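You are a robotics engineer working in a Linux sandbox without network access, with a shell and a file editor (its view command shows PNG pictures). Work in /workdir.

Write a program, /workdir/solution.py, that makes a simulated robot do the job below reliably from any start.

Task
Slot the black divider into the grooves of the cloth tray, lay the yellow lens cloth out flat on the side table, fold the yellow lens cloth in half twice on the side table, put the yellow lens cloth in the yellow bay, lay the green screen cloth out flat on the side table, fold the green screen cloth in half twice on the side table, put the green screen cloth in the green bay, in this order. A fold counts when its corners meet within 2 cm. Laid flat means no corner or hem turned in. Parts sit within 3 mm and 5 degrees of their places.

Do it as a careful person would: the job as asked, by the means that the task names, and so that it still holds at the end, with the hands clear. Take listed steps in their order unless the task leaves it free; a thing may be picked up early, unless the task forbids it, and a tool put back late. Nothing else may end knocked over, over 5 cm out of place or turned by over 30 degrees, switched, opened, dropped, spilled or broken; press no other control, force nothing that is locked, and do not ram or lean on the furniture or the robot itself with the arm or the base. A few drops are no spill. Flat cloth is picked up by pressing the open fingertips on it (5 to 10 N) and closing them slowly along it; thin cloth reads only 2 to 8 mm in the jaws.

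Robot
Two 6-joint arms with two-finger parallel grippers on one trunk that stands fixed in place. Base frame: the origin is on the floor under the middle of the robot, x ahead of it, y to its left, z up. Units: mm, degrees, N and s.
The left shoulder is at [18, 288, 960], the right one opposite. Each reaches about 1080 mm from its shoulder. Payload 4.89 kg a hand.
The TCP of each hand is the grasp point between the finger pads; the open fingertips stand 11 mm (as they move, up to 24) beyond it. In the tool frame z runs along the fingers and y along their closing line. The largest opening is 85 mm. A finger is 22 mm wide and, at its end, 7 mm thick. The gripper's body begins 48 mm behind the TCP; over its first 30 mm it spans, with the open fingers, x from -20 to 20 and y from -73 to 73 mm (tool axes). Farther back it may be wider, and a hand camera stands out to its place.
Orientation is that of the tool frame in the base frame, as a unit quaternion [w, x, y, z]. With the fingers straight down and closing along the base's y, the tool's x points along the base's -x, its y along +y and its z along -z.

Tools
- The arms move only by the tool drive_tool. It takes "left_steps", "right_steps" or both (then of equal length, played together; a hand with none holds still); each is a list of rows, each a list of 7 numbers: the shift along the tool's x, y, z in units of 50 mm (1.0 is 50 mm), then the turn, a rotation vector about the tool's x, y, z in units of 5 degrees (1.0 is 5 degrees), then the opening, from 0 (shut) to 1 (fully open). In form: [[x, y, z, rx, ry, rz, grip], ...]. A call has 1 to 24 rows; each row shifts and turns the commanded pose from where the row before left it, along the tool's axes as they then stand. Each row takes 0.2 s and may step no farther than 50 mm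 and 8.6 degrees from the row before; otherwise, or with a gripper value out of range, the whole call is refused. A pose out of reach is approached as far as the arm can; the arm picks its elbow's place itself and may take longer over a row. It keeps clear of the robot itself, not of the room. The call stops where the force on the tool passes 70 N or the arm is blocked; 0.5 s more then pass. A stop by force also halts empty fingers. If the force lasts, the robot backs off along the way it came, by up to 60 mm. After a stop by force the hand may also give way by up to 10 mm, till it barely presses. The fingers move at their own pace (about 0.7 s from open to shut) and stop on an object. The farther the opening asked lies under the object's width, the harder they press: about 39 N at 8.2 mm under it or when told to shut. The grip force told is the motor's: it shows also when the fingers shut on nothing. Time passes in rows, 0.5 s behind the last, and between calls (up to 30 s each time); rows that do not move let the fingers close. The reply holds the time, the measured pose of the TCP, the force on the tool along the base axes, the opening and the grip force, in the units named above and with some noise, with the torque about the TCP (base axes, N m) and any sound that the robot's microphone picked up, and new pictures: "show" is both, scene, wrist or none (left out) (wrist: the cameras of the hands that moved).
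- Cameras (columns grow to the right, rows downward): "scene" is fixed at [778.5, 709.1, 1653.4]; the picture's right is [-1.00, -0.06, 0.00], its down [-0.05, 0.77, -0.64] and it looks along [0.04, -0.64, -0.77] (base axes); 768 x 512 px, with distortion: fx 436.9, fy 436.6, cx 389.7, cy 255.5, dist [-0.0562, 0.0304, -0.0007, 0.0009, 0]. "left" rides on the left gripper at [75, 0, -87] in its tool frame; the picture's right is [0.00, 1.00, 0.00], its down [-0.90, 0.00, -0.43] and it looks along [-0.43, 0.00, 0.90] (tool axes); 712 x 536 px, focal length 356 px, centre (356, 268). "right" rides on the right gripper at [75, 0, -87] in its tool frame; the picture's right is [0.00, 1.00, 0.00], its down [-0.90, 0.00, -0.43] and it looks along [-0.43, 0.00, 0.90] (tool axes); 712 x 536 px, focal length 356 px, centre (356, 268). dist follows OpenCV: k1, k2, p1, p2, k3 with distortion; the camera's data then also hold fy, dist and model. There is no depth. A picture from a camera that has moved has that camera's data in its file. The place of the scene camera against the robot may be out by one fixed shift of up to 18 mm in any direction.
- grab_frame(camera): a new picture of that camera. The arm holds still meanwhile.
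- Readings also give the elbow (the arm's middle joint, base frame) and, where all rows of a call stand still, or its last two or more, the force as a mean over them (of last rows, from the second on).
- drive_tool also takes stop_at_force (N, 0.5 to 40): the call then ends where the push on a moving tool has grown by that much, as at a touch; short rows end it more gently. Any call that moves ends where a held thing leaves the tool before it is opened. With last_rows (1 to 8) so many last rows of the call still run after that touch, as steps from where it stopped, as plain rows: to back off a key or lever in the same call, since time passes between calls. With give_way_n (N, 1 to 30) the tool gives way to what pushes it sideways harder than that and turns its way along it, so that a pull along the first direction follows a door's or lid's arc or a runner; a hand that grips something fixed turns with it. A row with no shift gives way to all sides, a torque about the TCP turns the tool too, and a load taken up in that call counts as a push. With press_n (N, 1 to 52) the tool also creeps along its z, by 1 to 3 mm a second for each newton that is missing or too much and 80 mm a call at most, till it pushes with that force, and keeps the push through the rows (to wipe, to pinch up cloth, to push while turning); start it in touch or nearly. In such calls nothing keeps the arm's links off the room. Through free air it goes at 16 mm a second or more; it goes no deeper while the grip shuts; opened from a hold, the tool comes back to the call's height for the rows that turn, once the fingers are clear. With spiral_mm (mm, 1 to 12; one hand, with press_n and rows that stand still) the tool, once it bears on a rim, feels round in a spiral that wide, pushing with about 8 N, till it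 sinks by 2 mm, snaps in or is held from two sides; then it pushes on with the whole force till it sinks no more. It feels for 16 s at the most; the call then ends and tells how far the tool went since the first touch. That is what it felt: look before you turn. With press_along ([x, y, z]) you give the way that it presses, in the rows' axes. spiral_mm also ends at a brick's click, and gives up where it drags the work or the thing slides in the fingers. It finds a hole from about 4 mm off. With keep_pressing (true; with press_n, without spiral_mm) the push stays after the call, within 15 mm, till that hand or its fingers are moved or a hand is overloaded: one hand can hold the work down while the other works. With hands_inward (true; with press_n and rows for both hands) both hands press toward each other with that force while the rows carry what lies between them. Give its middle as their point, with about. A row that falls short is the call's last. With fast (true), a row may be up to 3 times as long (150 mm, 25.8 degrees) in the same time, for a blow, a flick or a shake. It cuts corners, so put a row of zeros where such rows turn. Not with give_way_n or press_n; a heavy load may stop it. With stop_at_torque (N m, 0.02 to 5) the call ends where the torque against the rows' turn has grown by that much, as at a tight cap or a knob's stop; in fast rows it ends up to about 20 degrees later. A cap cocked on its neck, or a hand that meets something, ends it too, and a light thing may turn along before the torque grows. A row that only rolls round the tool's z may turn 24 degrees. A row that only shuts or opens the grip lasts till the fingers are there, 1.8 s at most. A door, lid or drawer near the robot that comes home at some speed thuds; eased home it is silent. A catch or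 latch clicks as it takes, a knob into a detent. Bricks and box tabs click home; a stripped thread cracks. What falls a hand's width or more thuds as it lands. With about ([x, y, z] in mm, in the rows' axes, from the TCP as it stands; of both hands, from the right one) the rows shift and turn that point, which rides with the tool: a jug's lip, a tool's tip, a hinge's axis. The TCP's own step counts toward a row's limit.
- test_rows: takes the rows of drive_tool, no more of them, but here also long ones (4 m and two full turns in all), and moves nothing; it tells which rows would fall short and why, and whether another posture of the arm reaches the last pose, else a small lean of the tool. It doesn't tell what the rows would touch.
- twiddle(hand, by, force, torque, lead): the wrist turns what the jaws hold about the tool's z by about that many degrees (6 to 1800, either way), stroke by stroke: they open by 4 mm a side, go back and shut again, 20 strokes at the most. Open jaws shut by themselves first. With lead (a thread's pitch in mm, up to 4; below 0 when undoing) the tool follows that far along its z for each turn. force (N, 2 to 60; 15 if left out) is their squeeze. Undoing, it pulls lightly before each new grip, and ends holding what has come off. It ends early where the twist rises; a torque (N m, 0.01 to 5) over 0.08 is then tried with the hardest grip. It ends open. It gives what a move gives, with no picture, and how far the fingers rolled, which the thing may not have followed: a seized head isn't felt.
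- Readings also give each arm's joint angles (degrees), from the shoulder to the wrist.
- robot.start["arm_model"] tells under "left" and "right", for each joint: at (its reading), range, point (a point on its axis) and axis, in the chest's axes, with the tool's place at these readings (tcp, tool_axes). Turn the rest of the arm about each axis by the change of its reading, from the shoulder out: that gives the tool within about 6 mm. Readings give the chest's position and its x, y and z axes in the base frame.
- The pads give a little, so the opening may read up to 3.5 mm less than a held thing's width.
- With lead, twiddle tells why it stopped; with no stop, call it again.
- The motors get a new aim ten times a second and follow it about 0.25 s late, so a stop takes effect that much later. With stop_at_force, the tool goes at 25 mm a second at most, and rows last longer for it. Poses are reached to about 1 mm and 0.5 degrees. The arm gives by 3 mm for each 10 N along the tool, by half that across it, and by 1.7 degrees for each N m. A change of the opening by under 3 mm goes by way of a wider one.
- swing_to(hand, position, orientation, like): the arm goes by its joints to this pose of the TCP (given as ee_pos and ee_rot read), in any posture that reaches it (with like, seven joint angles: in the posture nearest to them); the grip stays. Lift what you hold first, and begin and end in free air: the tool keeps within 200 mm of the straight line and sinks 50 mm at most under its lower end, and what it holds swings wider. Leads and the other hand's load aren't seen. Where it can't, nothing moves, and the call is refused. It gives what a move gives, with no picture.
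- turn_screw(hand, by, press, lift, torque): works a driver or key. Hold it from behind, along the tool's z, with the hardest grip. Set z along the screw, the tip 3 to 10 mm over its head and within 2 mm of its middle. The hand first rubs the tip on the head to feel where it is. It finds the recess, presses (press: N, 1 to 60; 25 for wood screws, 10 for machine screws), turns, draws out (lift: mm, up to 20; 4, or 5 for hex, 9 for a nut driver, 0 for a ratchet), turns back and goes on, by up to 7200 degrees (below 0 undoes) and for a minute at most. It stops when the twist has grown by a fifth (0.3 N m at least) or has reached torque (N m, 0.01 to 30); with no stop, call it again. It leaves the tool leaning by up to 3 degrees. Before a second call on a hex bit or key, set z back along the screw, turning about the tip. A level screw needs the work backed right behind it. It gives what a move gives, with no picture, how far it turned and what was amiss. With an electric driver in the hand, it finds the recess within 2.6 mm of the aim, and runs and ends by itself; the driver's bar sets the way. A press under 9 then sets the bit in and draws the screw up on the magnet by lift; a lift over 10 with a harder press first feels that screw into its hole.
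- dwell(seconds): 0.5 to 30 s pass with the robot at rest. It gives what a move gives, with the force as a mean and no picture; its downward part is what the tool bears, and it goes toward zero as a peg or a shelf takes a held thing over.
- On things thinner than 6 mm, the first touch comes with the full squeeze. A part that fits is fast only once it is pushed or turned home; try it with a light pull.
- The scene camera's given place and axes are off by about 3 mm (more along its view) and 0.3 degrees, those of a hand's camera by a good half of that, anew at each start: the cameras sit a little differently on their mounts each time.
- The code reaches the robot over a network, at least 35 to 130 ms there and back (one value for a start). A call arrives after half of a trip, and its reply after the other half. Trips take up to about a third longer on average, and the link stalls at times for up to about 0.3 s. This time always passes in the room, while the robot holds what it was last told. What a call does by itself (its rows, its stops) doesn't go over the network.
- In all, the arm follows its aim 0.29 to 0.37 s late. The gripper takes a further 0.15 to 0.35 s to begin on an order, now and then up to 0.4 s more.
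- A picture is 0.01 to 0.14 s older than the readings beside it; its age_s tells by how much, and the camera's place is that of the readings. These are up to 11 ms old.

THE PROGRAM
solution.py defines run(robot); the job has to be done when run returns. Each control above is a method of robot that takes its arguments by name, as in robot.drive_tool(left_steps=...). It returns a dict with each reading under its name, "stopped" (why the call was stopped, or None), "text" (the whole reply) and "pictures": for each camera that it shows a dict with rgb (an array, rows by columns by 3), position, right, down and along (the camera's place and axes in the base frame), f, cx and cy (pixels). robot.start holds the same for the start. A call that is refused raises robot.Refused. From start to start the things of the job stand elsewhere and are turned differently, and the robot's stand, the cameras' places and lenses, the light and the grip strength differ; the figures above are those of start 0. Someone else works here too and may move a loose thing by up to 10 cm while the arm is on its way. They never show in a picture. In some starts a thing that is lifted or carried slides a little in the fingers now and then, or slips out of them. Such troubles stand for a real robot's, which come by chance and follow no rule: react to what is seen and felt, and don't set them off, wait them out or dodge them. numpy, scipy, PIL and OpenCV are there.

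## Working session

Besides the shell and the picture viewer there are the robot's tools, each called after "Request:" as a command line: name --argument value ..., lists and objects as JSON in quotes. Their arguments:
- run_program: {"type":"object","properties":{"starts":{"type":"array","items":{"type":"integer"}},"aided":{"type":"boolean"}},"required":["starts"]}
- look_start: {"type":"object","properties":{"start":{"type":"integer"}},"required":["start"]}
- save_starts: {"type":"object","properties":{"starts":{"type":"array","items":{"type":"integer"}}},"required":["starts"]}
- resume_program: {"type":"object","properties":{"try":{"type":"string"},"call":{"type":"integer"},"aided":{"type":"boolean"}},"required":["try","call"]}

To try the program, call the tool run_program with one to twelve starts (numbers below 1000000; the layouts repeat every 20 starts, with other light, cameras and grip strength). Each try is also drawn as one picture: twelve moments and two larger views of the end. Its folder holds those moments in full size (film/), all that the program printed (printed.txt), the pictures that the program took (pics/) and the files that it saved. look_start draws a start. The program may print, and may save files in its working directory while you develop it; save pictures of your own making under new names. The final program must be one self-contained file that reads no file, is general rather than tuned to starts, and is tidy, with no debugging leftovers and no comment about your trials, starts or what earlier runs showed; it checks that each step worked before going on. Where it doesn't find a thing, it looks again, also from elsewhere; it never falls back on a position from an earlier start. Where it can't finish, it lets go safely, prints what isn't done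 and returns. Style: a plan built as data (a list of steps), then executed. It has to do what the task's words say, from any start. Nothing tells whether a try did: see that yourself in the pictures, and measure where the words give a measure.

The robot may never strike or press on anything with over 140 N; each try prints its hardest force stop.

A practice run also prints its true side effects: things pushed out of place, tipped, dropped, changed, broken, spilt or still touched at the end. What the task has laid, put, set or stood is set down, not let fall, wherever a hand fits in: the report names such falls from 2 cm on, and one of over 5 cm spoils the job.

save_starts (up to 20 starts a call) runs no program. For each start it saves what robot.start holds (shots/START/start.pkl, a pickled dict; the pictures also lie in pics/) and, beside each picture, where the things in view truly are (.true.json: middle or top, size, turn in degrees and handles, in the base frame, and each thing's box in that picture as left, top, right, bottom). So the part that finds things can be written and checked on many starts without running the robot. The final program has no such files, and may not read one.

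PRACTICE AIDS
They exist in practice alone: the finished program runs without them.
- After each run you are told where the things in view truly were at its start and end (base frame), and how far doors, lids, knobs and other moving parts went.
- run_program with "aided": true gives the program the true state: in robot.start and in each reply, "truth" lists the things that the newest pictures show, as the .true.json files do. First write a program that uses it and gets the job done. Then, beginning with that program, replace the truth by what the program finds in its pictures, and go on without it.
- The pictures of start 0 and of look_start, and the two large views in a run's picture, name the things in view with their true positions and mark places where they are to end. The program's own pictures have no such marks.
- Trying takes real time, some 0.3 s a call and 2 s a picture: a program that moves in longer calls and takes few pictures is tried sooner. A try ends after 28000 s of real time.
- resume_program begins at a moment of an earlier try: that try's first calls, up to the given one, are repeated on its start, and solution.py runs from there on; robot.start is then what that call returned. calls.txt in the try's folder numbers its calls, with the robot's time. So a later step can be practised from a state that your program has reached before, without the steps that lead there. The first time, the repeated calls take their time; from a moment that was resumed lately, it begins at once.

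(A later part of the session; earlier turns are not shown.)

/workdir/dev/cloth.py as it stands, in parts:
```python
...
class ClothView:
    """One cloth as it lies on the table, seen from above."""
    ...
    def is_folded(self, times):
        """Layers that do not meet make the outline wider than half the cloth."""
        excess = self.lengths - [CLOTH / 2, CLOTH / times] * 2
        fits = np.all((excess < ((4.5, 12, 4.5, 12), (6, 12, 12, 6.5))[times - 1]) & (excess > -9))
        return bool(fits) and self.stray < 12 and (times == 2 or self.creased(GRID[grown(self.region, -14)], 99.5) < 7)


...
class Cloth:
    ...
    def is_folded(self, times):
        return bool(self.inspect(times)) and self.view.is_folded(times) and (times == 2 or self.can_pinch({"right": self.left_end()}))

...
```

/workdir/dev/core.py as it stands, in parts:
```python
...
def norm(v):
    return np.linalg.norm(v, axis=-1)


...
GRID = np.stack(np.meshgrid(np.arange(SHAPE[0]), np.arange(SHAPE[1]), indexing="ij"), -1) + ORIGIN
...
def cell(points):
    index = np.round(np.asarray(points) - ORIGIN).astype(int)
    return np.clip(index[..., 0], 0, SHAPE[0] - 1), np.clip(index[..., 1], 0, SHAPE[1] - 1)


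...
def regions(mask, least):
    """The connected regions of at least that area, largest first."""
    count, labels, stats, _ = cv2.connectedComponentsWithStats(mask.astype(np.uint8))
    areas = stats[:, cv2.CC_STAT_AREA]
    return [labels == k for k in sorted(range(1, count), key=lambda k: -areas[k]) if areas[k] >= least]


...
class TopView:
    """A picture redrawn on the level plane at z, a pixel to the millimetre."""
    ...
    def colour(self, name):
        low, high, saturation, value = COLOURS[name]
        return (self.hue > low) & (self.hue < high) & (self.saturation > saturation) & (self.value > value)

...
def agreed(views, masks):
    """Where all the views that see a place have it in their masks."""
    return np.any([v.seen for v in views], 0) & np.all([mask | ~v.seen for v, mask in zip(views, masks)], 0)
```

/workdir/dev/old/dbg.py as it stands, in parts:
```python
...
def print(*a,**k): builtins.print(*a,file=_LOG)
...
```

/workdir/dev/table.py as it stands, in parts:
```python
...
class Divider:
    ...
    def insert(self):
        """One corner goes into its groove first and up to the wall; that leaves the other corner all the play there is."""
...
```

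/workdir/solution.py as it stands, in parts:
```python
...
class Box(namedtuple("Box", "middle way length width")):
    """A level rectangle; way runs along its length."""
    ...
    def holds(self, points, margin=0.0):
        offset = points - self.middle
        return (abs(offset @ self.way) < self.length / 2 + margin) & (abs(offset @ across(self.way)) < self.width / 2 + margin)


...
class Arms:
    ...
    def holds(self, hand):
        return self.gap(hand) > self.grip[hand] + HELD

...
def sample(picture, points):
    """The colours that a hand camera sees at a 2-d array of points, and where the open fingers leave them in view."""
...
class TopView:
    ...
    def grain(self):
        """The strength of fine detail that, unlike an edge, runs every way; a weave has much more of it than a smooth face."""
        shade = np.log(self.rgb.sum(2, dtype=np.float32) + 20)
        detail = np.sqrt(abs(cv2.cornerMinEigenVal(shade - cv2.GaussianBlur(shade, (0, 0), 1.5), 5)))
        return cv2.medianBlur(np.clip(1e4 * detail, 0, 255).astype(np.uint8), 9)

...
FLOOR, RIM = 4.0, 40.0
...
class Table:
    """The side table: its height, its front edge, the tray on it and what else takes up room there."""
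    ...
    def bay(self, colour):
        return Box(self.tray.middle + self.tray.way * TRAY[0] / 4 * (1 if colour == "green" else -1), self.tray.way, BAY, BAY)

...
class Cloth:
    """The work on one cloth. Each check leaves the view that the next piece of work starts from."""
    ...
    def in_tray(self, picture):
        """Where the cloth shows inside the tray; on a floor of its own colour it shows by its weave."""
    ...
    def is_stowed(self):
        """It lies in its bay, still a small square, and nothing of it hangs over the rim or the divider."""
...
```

View /tmp/g.png

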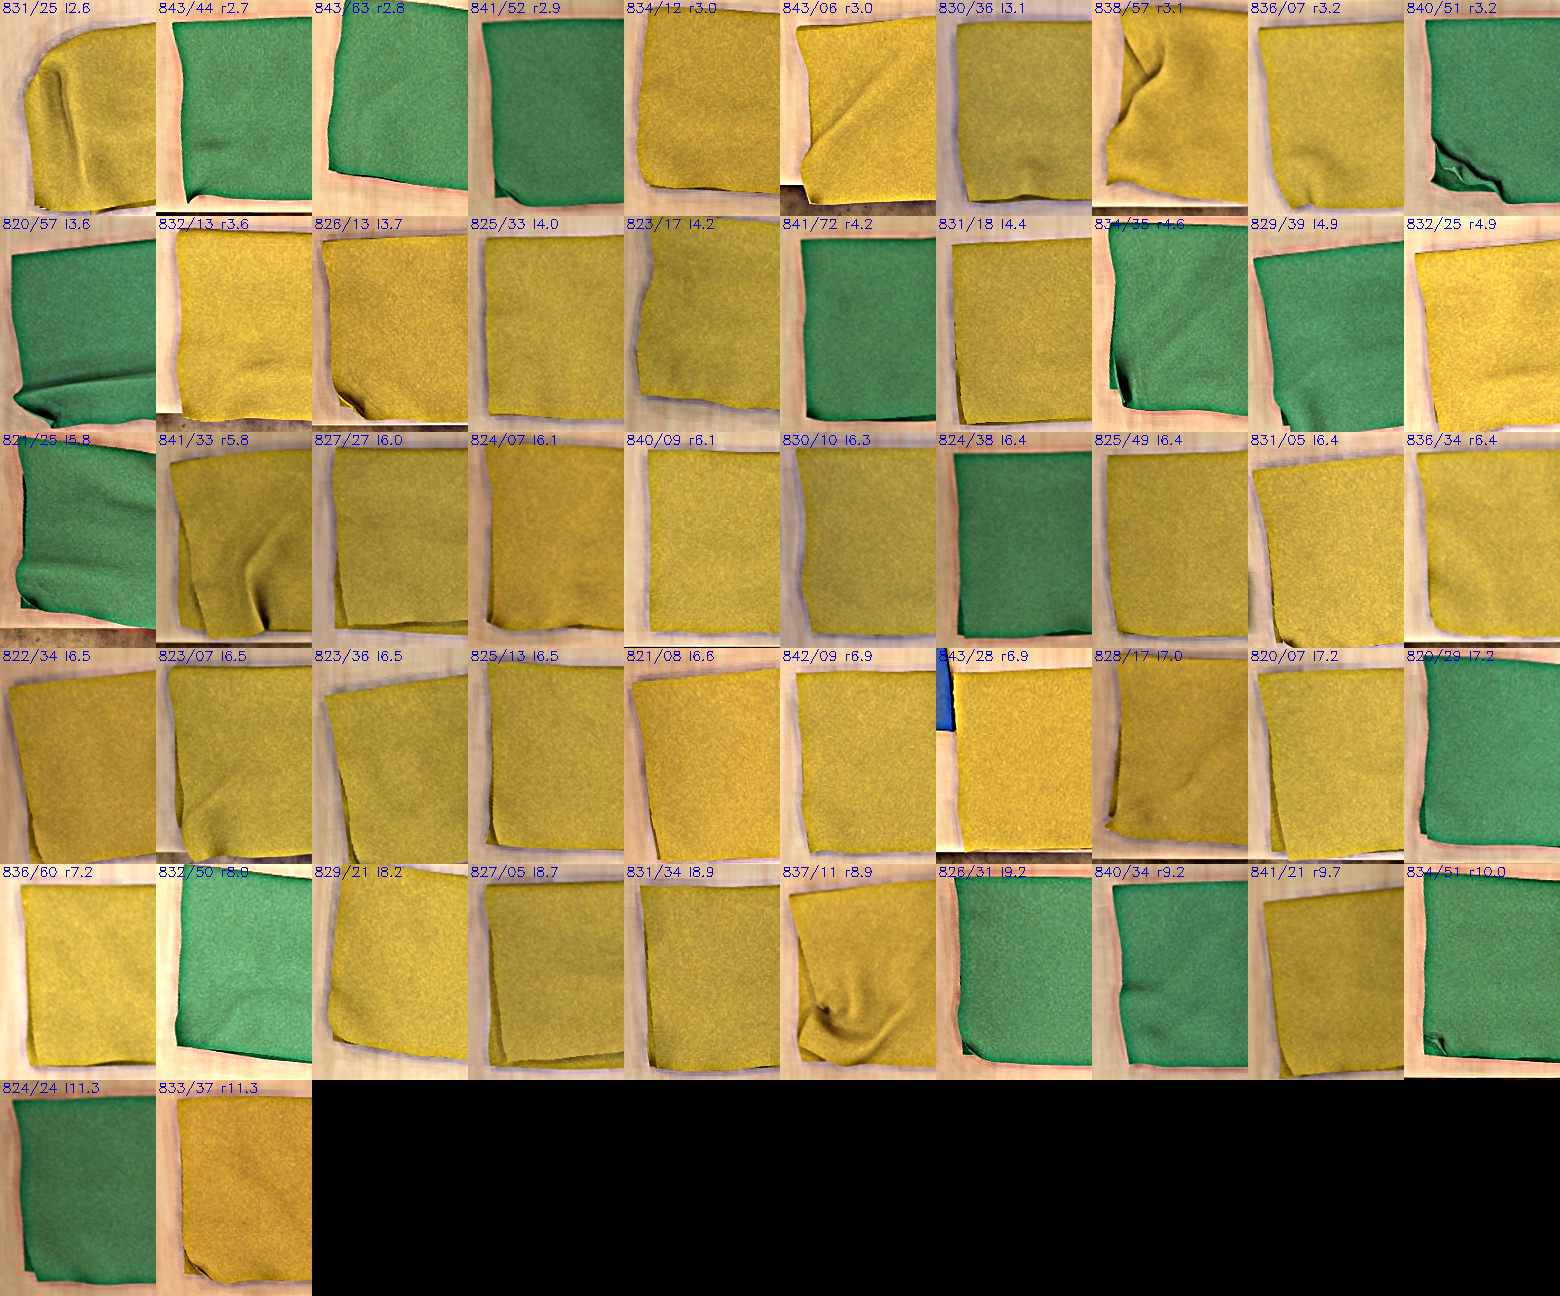

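View /tmp/h.png

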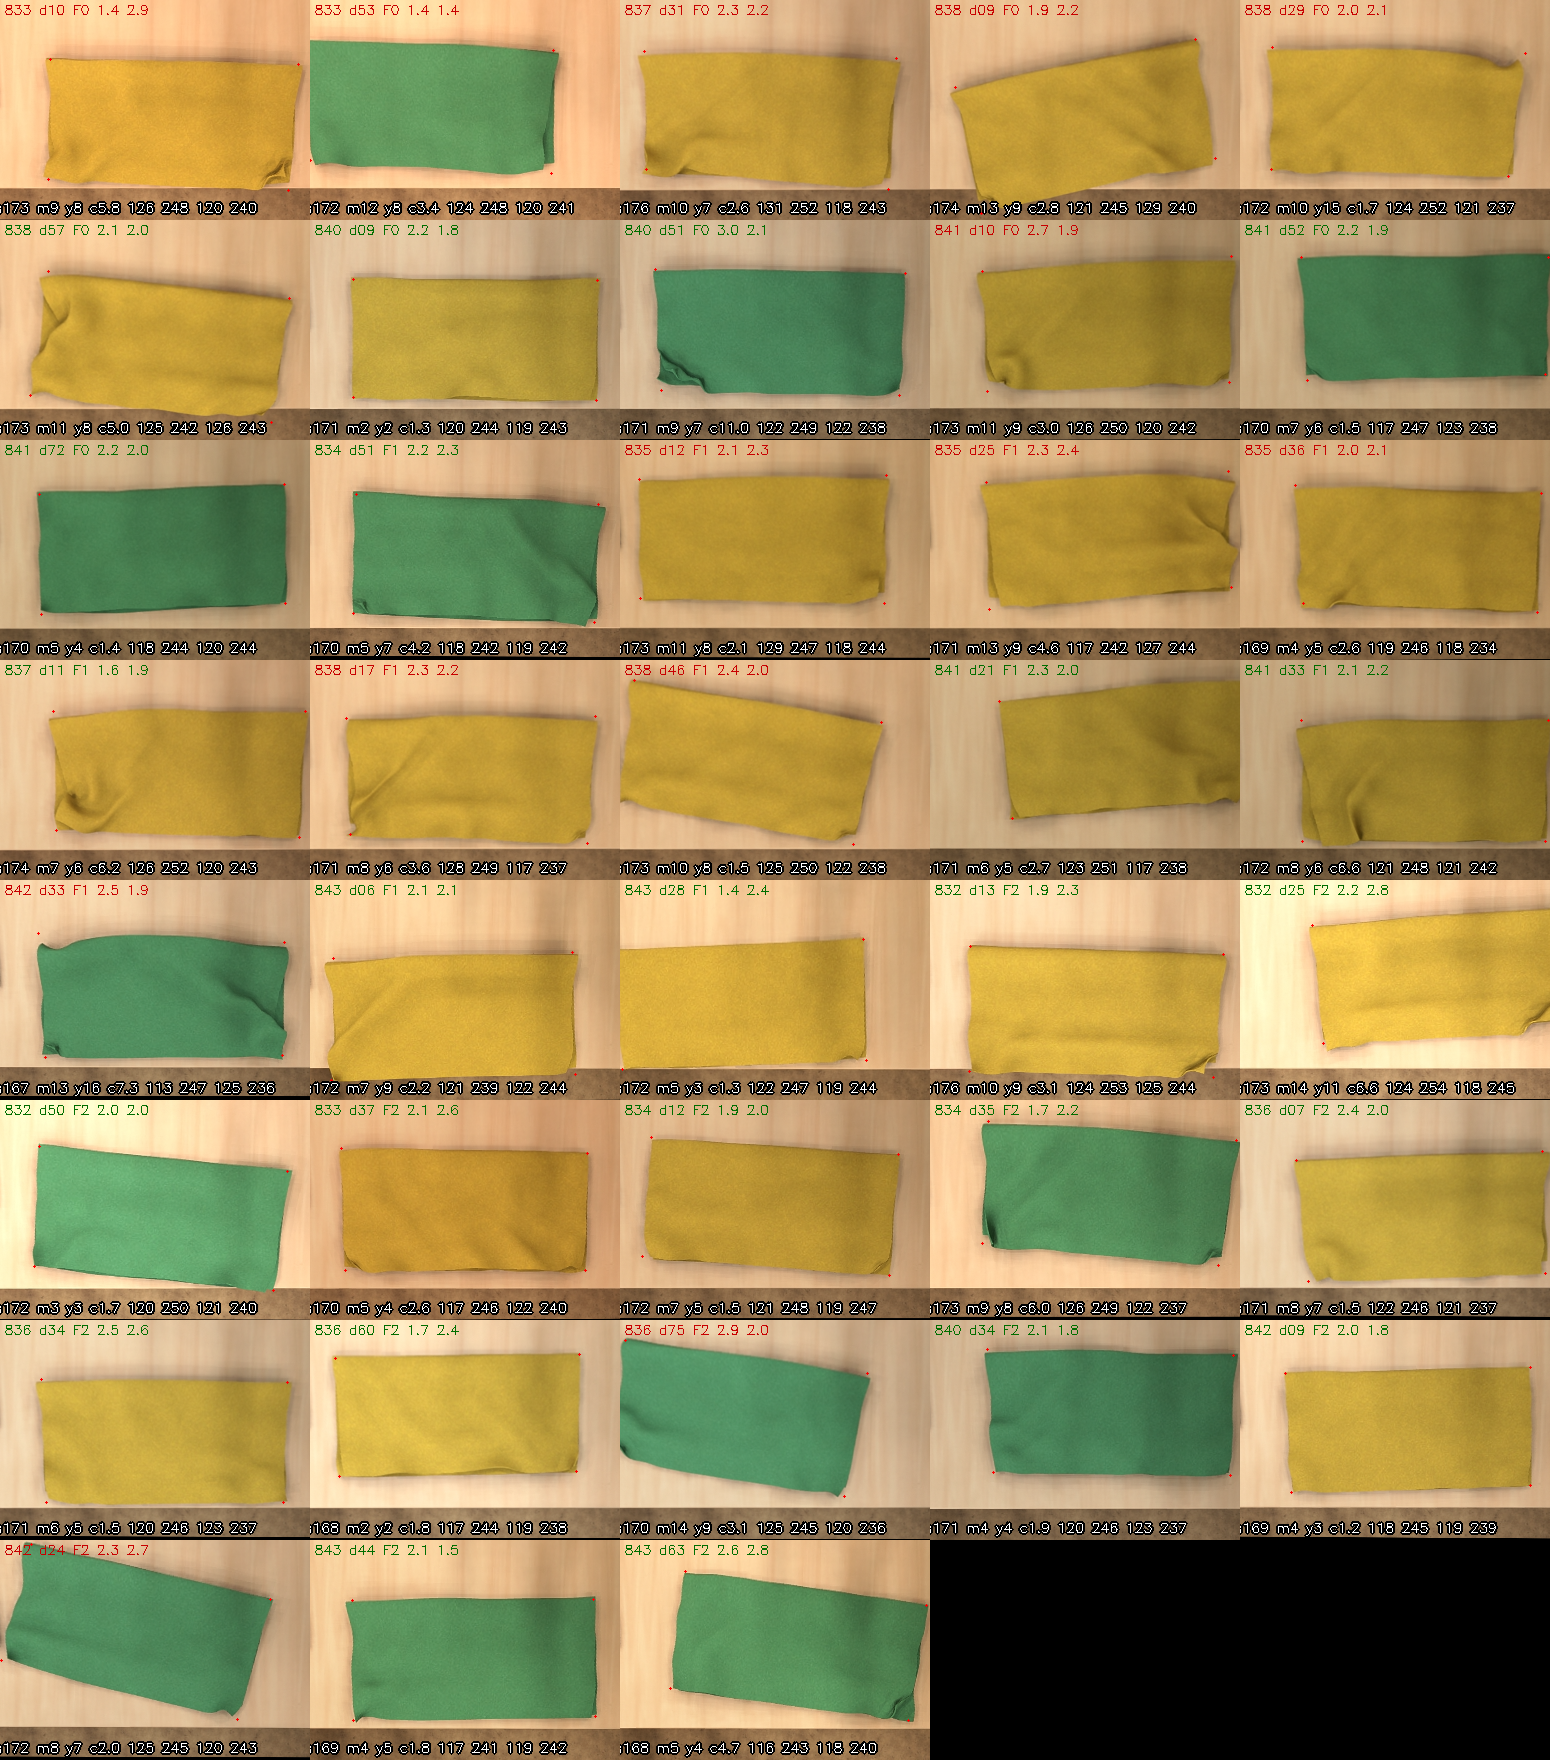

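```bash
cd /workdir; cat dev/bay.py; python dev/bay.py /tmp/bay.png 'runs/028*/v*_bay.pkl'; grep -h "BAY" runs/028*/log.txt
```

```text
import sys,glob,pickle,types; sys.path.insert(0,'.')
import solution
from solution import *
solution.dbay=lambda *a:None
rows=[]
for f in sorted(sum([glob.glob(p) for p in sys.argv[2:]],[])):
    d=pickle.load(open(f,'rb')); col=d['colour']
    t=Table(None); t.tray=Box(*d['tray']); t.z=d['z']; t.over_tray=lambda:d['after']
    c=Cloth(t,col); c.bare=d.get('bare') or np.median(TopView(d['before'],t.z+FLOOR).grain()[t.bay(col).holds(GRID,-20)])
    said=[]; solution.say=lambda *a:said.append(a[0])
    ok=c.is_stowed(); r=c.in_tray(d['after']); v=TopView(d['after'],t.z+10); im=v.rgb.copy()
    if r is not None:
        for p in outline(r)[::5]: im[cell(p)]=(255,0,0)
    i,j=cell(t.bay(col).middle); im=cv2.resize(im[i-100:i+100,j-100:j+100][::-1,::-1,::-1],None,fx=1.5,fy=1.5,interpolation=cv2.INTER_CUBIC)
    g=np.median(v.grain()[r]) if r is not None else 0
    for k,x in enumerate([f[5:].replace('_start',' ')[:11]+' g%.0f/%.0f'%(g,c.bare),str(ok)+said[0][3:]]): cv2.putText(im,x,(4,14+278*k),0,.5,(0,0,0),3); cv2.putText(im,x,(4,14+278*k),0,.5,(255,255,255),1)
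    rows.append(im)
while len(rows)%6: rows.append(rows[0]*0)
cv2.imwrite(sys.argv[1],np.vstack([np.hstack(rows[i:i+6]) for i in range(0,len(rows),6)]))
BAY 142 126 fill 0.79
BAY none or over the rim
BAY none or over the rim
BAY none or over the rim
BAY none or over the rim
BAY none or over the rim
BAY none or over the rim
BAY 140 126 fill 0.87
BAY 139 118 fill 0.85
BAY 147 134 fill 0.82
BAY none or over the rim
BAY none or over the rim
BAY 136 127 fill 0.84
BAY 141 138 fill 0.83
BAY 170 119 fill 0.84
BAY 142 138 fill 0.85
BAY 133 125 fill 0.89
BAY 138 127 fill 0.81
BAY 136 125 fill 0.86
BAY 146 140 fill 0.82
BAY 148 130 fill 0.75Traceback (most recent call last):
  File "/workdir/dev/bay.py", line 9, in <module>
    c=Cloth(t,col); c.bare=d.get('bare') or np.median(TopView(d['before'],t.z+FLOOR).grain()[t.bay(col).holds(GRID,-20)])
                                                              ~^^^^^^^^^^
KeyError: 'before'
```

View /tmp/bay.png

```text
The path /tmp/bay.png does not exist. Please provide a valid path.
```

```bash
cd /workdir; sed -i "s/d.get('bare') or np.median(.*/d.get('bare') or 0/" dev/bay.py; python dev/bay.py /tmp/bay.png 'runs/028*/v*_bay.pkl'
```

```text
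(no output)
```

View /tmp/bay.png

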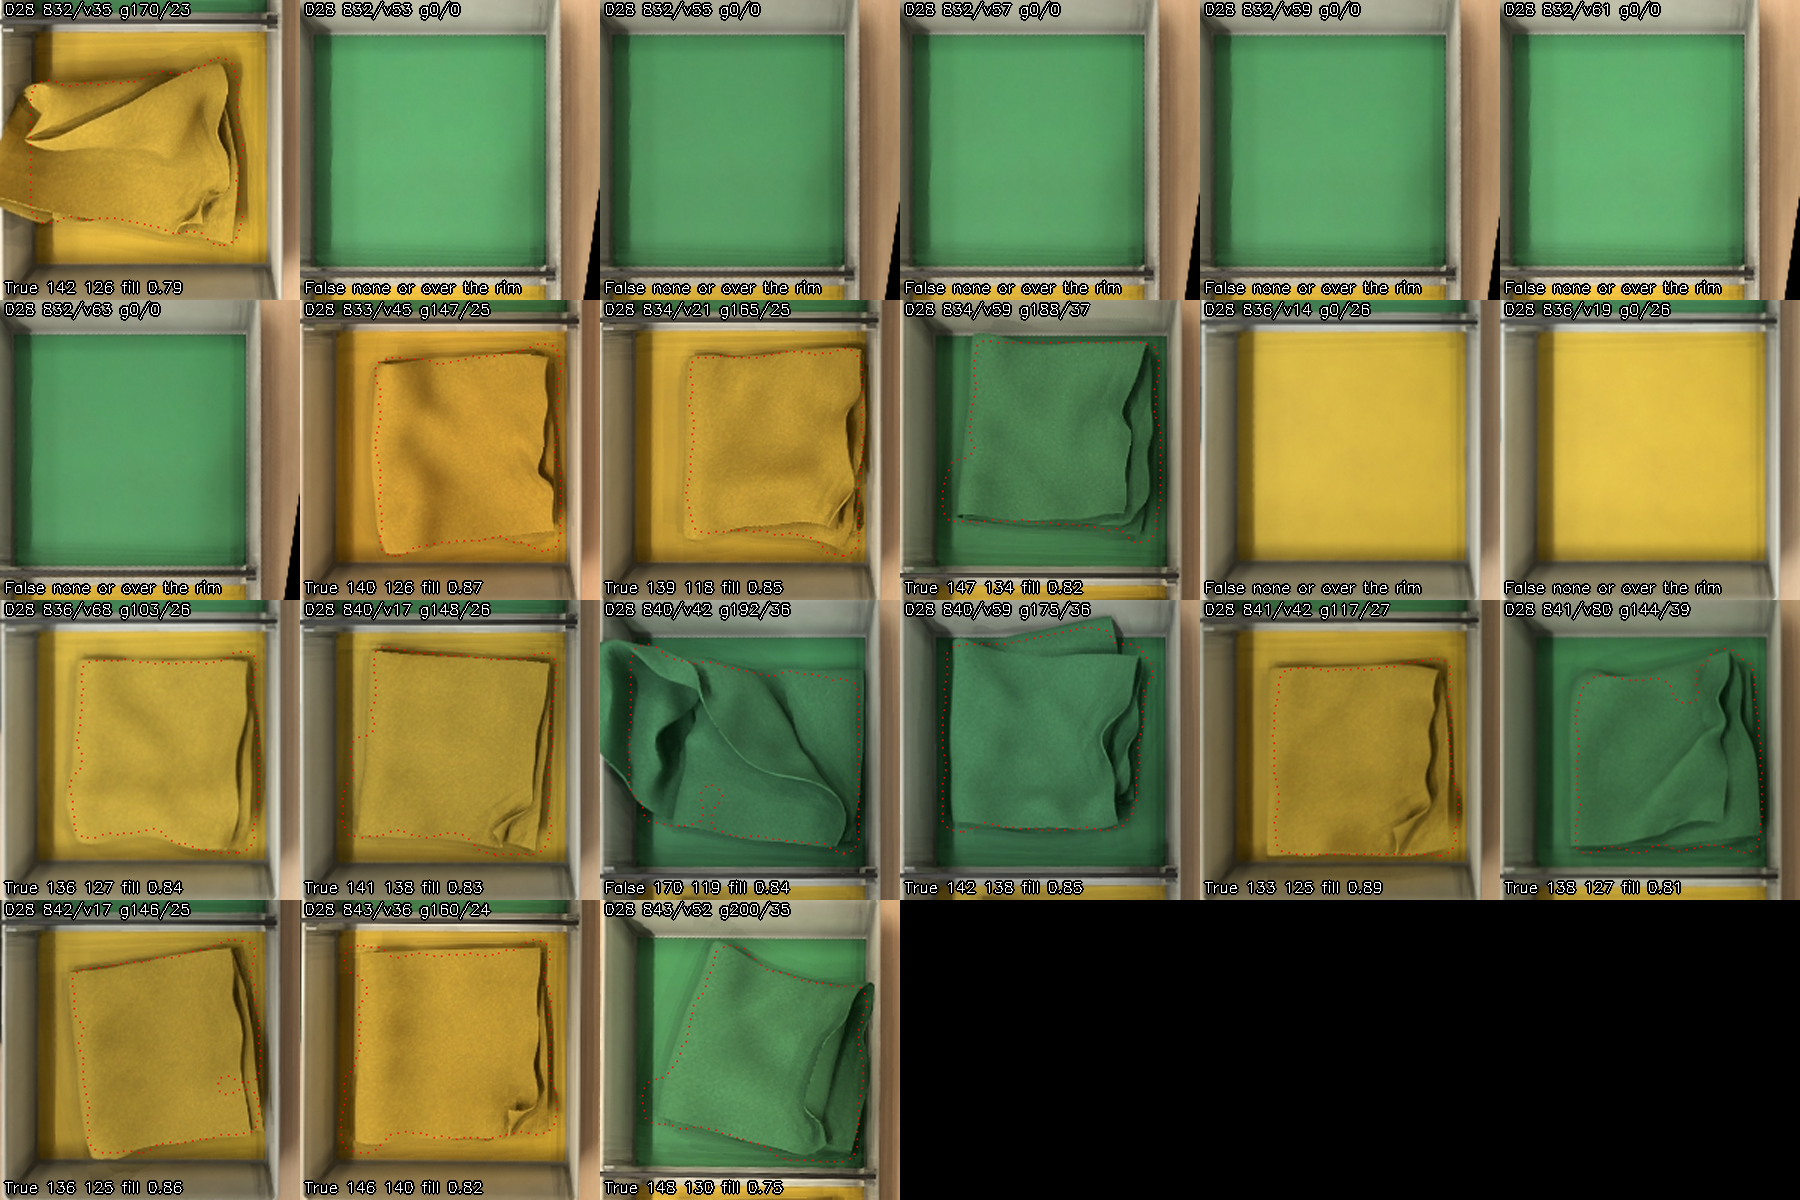

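```bash
cd /workdir; ls runs/*/v*_quarter.pkl | cut -c6-8 | uniq -c; ls runs/*/v*_bay.pkl | cut -c6-8 | uniq -c
cat > dev/qd.py <<'E'
import sys,glob,re,cv2,pickle,numpy as np
sys.path.insert(0,'.'); from solution import *
def load(f,h):
    p=pickle.load(open(f,'rb')); views=[TopView(q,p['z']+h) for q in p['pictures']]
    r=regions(agreed(views,[v.colour(p['colour']) for v in views])&(GRID[...,1]>-330),2500)
    return (ClothView(views,r[0]),p) if r else (None,p)
if __name__=='__main__':
  out=[]
  for f in sorted(sum([glob.glob('runs/%s_*/v*_quarter.pkl'%b) for b in sys.argv[1:]],[])):
    v,p=load(f,7)
    if v is None or not 100<v.side<135: continue
    i,j=cell(v.middle); s=np.s_[i-90:i+90,j-90:j+90]
    out.append(dict(f=f,rgb=v.views[0].rgb[s].copy(),region=v.region[s].copy(),creases=v.creases[s].copy(),quad=v.quad-GRID[i-90,j-90],lengths=v.lengths,stray=v.stray,missing=v.missing,ok=v.is_folded(2)))
  pickle.dump(out,open('/tmp/quarters.pkl','wb')); print(len(out))
E
python dev/qd.py 023 024 025 026 028
```

```text
      3 016
     52 018
     46 026
      3 027
     32 028
      1 016
     16 018
     29 026
     21 028
69
```

```bash
cd /workdir; python dev/qd.py 018 026 028; cat > dev/qd2.py <<'E'
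import sys,cv2,pickle,numpy as np
Q=pickle.load(open('/tmp/quarters.pkl','rb')); T=[]
seen=set()
for q in Q:
    key=(q['f'][:17],tuple(np.round(q['lengths']/6)))
    if key in seen or not (q['lengths'].max()<136 and q['lengths'].min()>110): continue
    seen.add(key)
    depth=cv2.distanceTransform(q['region'].astype(np.uint8),cv2.DIST_L2,5)
    strong=(q['creases']>4.0)&(depth>4)
    d=np.sort(depth[strong])[::-1]; deep=d[20] if len(d)>20 else 0
    I=np.stack(np.meshgrid(np.arange(180),np.arange(180),indexing='ij'),-1)
    near=np.linalg.norm(I-q['quad'][0],axis=-1)<45
    d=np.sort(depth[strong&near])[::-1]; dn=d[10] if len(d)>10 else 0
    im=q['rgb'].astype(np.float32); im=np.clip(im+1.2*(im-cv2.GaussianBlur(im,(0,0),6)),0,255).astype(np.uint8)
    im=np.ascontiguousarray(im[::-1,::-1,::-1][12:168,12:168]); im=cv2.resize(im,None,fx=1.15,fy=1.15)
    cv2.putText(im,'%s/%s %.0f %.0f'%(q['f'][14:17],q['f'].split('/')[-1][1:3],deep,dn),(2,12),0,.45,(0,110,0) if q['ok'] else (0,0,220),1); T.append((deep,im))
T=[t[1] for t in sorted(T,key=lambda t:t[0])]; c=10
while len(T)%c: T.append(T[0]*0)
cv2.imwrite('/tmp/q.png',np.vstack([np.hstack(T[i:i+c]) for i in range(0,len(T),c)]))
E
python dev/qd2.py
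```

```text
95
```

View /tmp/q.png

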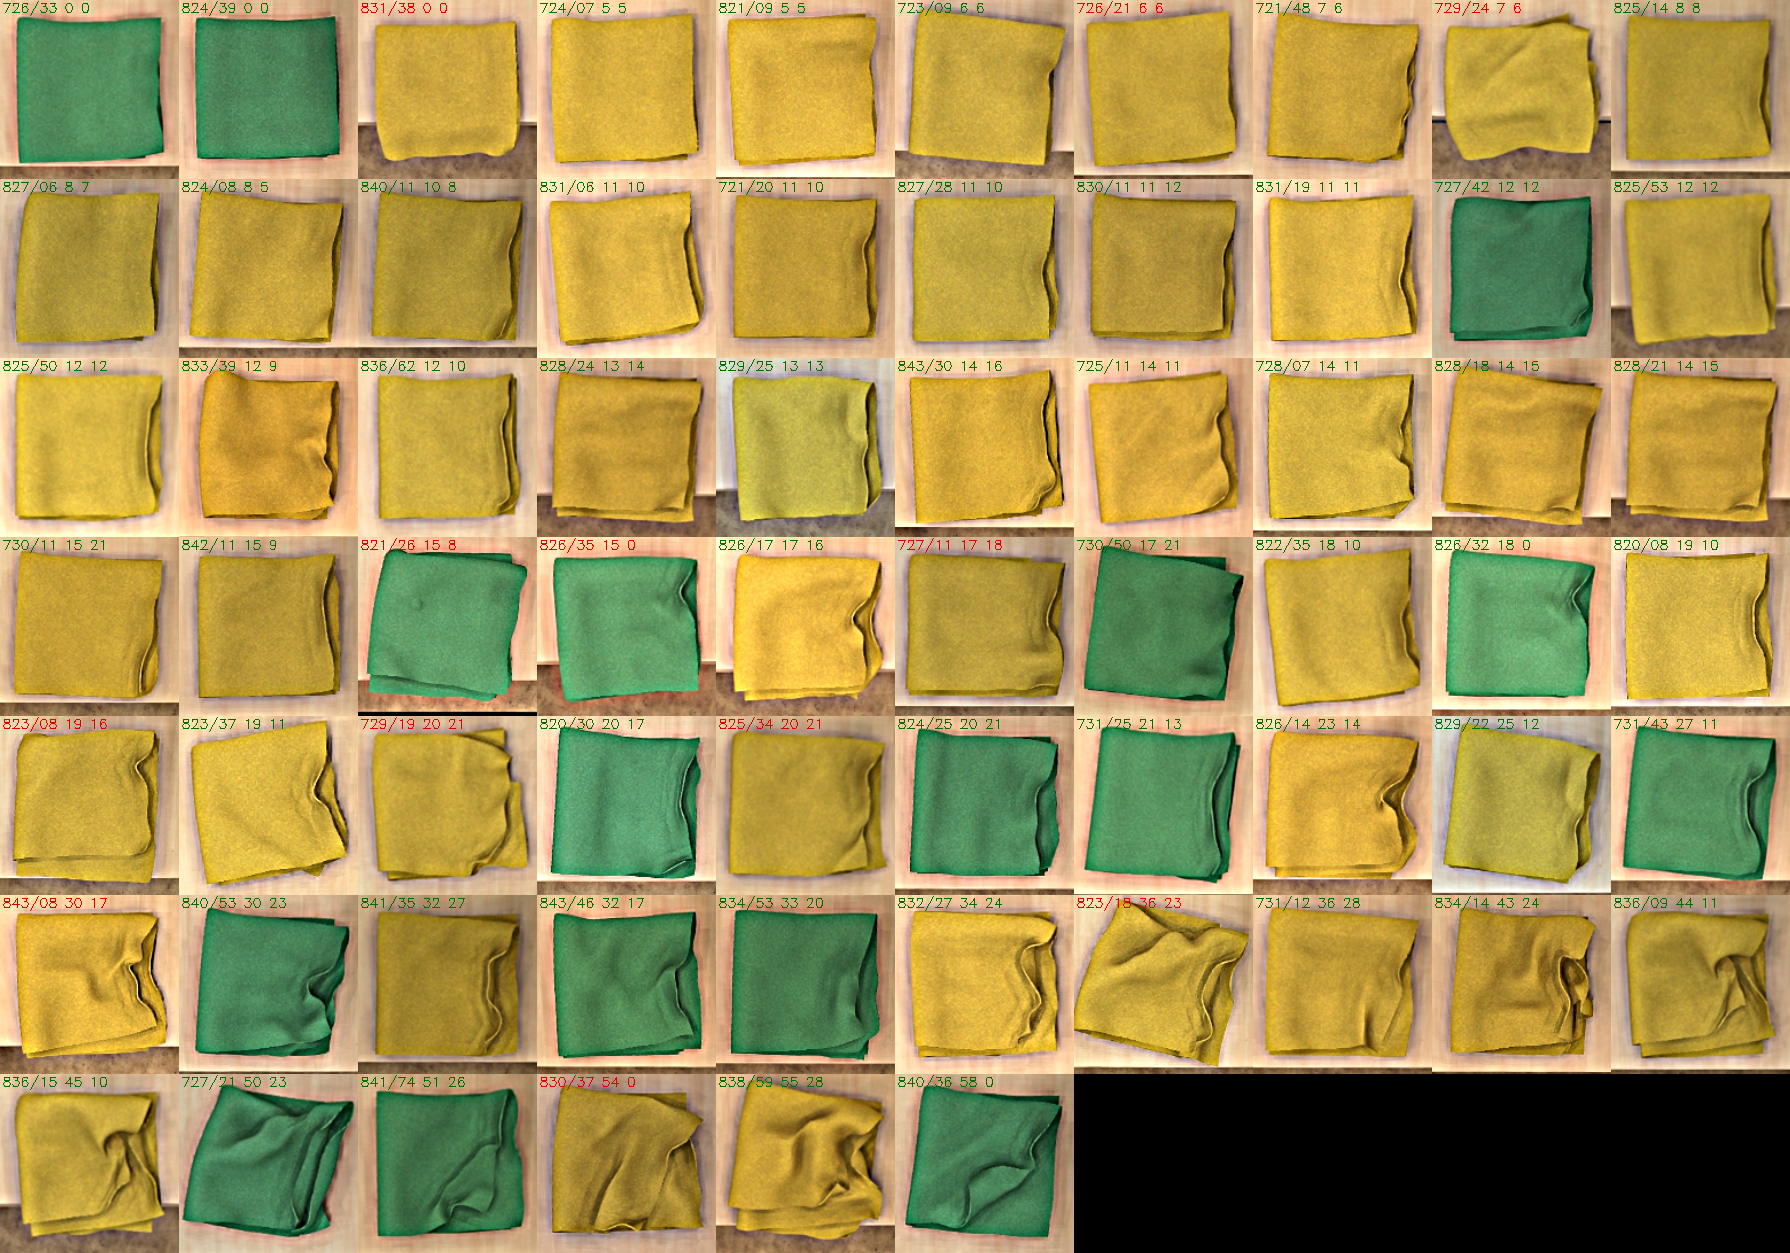

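```bash
cd /workdir; cat > dev/hd.py <<'E'
import sys,glob,re,cv2,pickle,numpy as np
sys.path.insert(0,'.'); sys.path.insert(0,'dev'); from solution import *
from qd import load
T=[];seen=set()
for f in sorted(sum([glob.glob('runs/%s_*/v*_half.pkl'%b) for b in sys.argv[1:]],[])):
    v,p=load(f,3.5)
    if v is None or not 160<v.side<185 or v.lengths[[0,2]].max()>132 or v.lengths[[0,2]].min()<110: continue
    depth=cv2.distanceTransform(v.region.astype(np.uint8),cv2.DIST_L2,5)
    d=np.sort(depth[(v.creases>4)&(depth>4)])[::-1]; deep=d[20] if len(d)>20 else 0
    if deep<10: continue
    i,j=cell(v.middle); im=v.views[0].rgb[i-80:i+80,j-145:j+145].astype(np.float32)
    im=np.clip(im+1.2*(im-cv2.GaussianBlur(im,(0,0),6)),0,255).astype(np.uint8); im=np.ascontiguousarray(im[::-1,::-1,::-1])
    cv2.putText(im,'%s/%s %.0f m%.0f %s'%(f[14:17],f.split('/')[-1][1:3],deep,v.missing.max(),np.round(v.lengths).astype(int)),(2,12),0,.42,(0,110,0) if v.is_folded(1) else (0,0,220),1); T.append((deep,im))
T=[t[1] for t in sorted(T,key=lambda t:t[0])]; c=6
while len(T)%c: T.append(T[0]*0)
cv2.imwrite('/tmp/h.png',np.vstack([np.hstack(T[i:i+c]) for i in range(0,len(T),c)]))
E
python dev/hd.py 026 028
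cat > dev/bd.py <<'E'
import sys,glob,pickle,types; sys.path.insert(0,'.')
import solution
from solution import *
solution.dbay=lambda *a:None
T=[]
for f in sorted(sum([glob.glob('runs/%s_*/v*_bay.pkl'%b) for b in sys.argv[1:]],[])):
    d=pickle.load(open(f,'rb')); col=d['colour']
    t=Table(None); t.tray=Box(*d['tray']); t.z=d['z']; t.over_tray=lambda:d['after']
    c=Cloth(t,col); c.bare=d.get('bare') or (np.median(TopView(d['before'],t.z+FLOOR).grain()[t.bay(col).holds(GRID,-20)]) if 'before' in d else 30)
    solution.say=lambda *a:0
    r=c.in_tray(d['after'])
    if r is None: continue
    ok=c.is_stowed(); v=TopView(d['after'],t.z+FLOOR+6); cv=ClothView([v],r)
    depth=cv2.distanceTransform(r.astype(np.uint8),cv2.DIST_L2,5)
    dd=np.sort(depth[(cv.creases>4)&(depth>4)])[::-1]; deep=dd[20] if len(dd)>20 else 0
    fl=TopView(d['after'],t.z+FLOOR); bay=t.bay(col)
    wall=(fl.colour(col)&fl.seen&bay.holds(GRID,45)&~bay.holds(GRID,10)).sum()
    i,j=cell(bay.middle); im=np.ascontiguousarray(v.rgb[i-105:i+105,j-110:j+110][::-1,::-1,::-1])
    s='%s/%s d%.0f w%d'%(f[14:17],f.split('/')[-1][1:3],deep,wall)
    cv2.putText(im,s,(2,12),0,.45,(255,255,255),3);cv2.putText(im,s,(2,12),0,.45,(0,110,0) if ok else (0,0,220),1); T.append((deep,im))
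T=[t[1] for t in sorted(T,key=lambda t:t[0])]; c=8
while len(T)%c: T.append(T[0]*0)
cv2.imwrite('/tmp/bay.png',np.vstack([np.hstack(T[i:i+c]) for i in range(0,len(T),c)]))
E
python dev/bd.py 018 026 028
```

```text
(no output)
```

View /tmp/h.png

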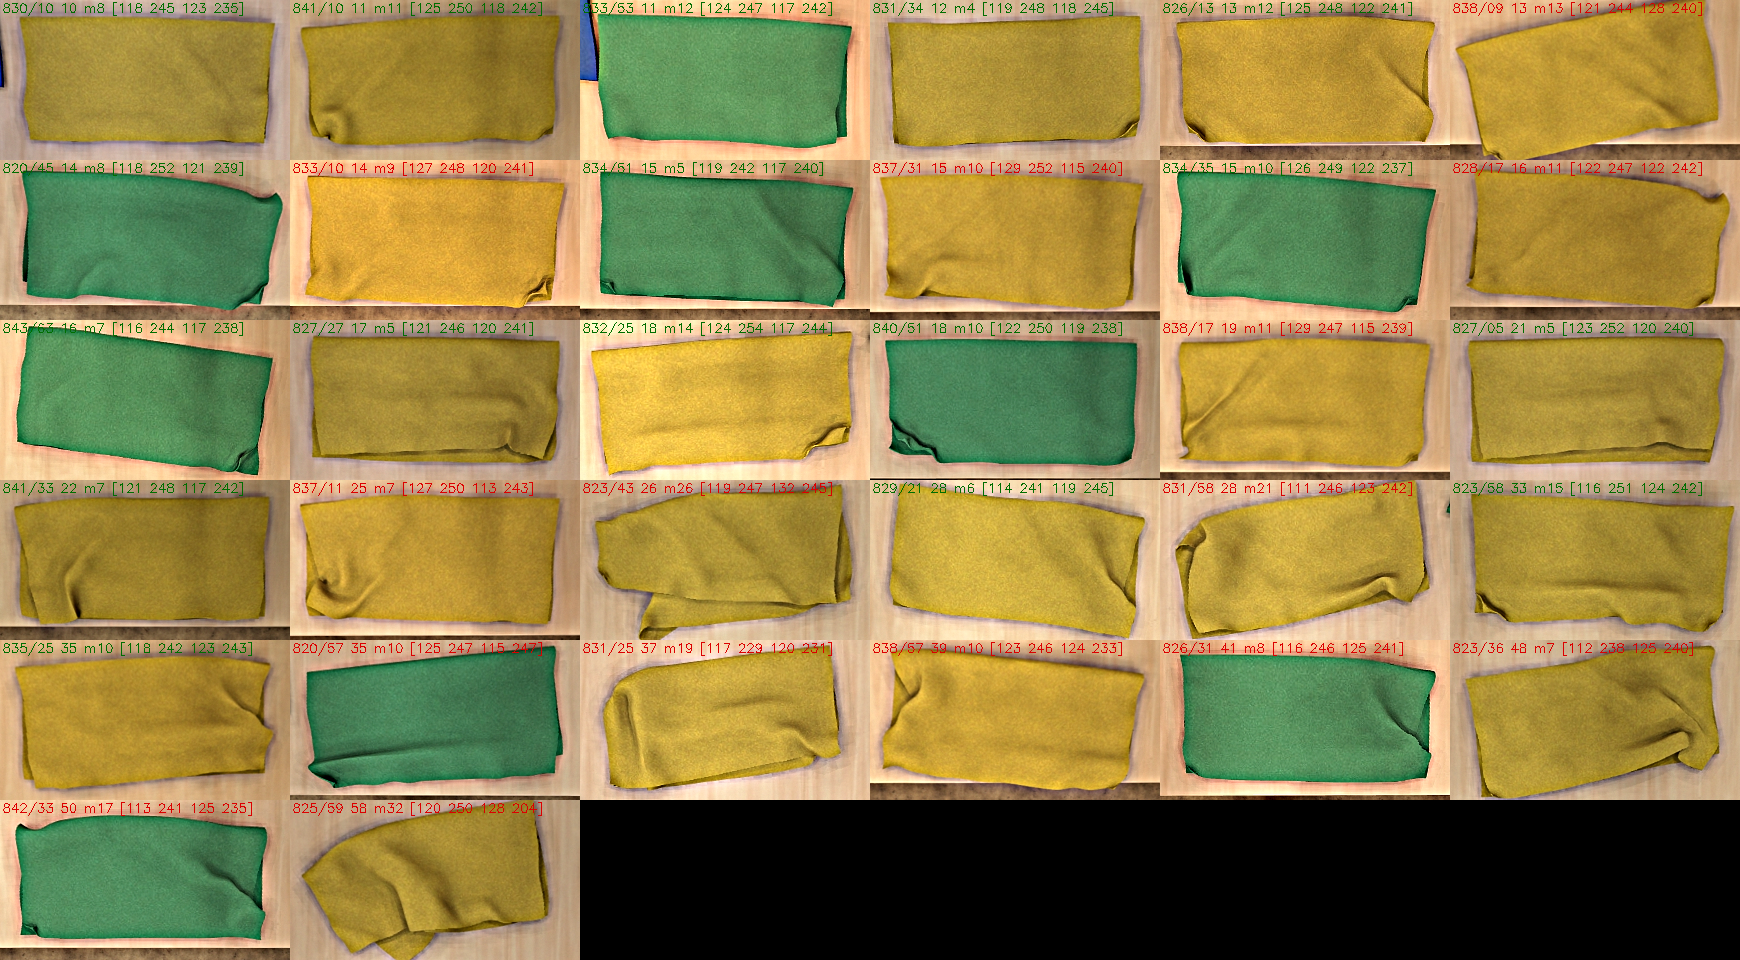

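View /tmp/bay.png

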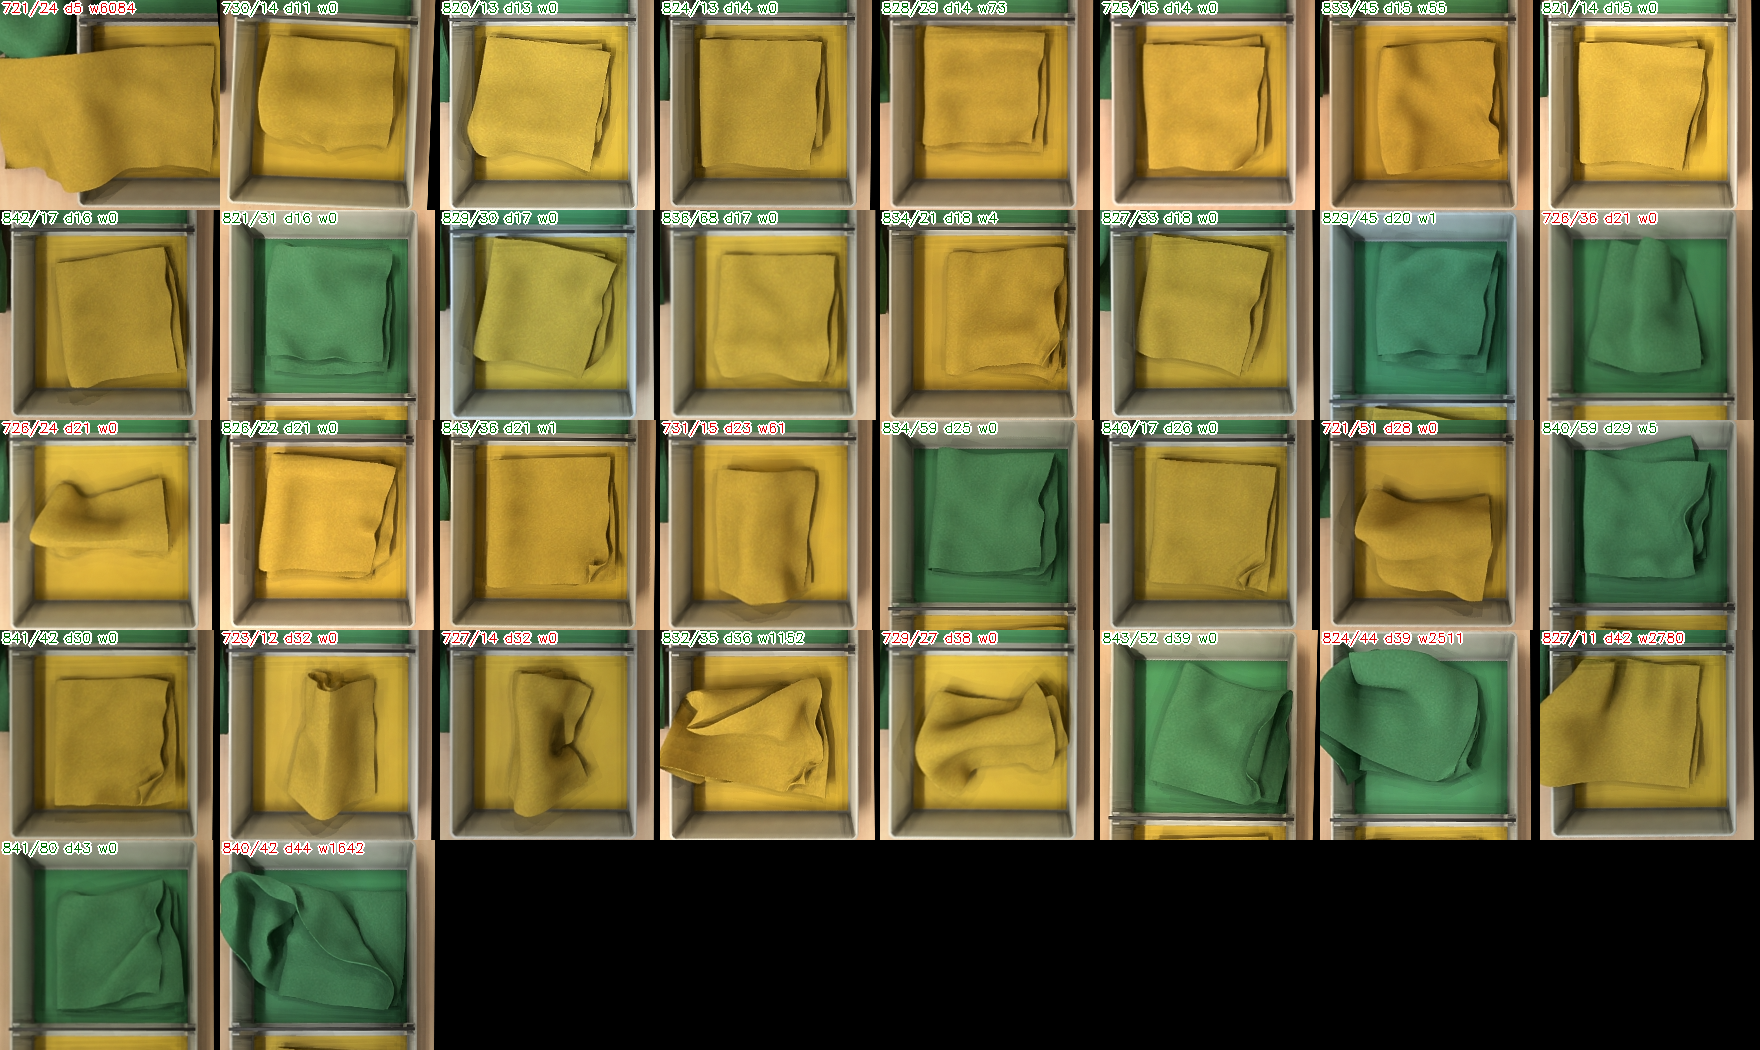

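```bash
cd /workdir; cat > /tmp/z.py <<'E'
import sys,glob,pickle; sys.path.insert(0,'.')
from solution import *
T=[]
for s,n in (('843','36'),('840','17'),('841','42'),('834','21')):
    d=pickle.load(open('runs/028_start%s/v%s_bay.pkl'%(s,n),'rb')); t=Table(None); t.tray=Box(*d['tray']); m=t.bay(d['colour']).middle+(-45,-50); k=4
    a,b=np.meshgrid(np.arange(45,-45,-1/k),np.arange(50,-50,-1/k),indexing='ij')
    im=sample(d['after'],np.dstack([m[0]+a,m[1]+b,np.full(a.shape,d['z']+10)]))[0][:,:,::-1].copy(); cv2.line(im,(10,10),(90,10),(0,0,255),2)
    dn=cv2.imread(glob.glob('runs/028_start%s/d%02d_down*'%(s,int(n)-1))[0])[:360,156:556]
    cl=cv2.imread(glob.glob('runs/028_start%s/d%02d_clamp*'%(s,int(n)-3))[0])[:360,156:556]
    T.append(np.vstack([cl,dn,im]))
cv2.imwrite('/tmp/z.png',np.hstack(T))
E
python /tmp/z.py
```

```text
(no output)
```

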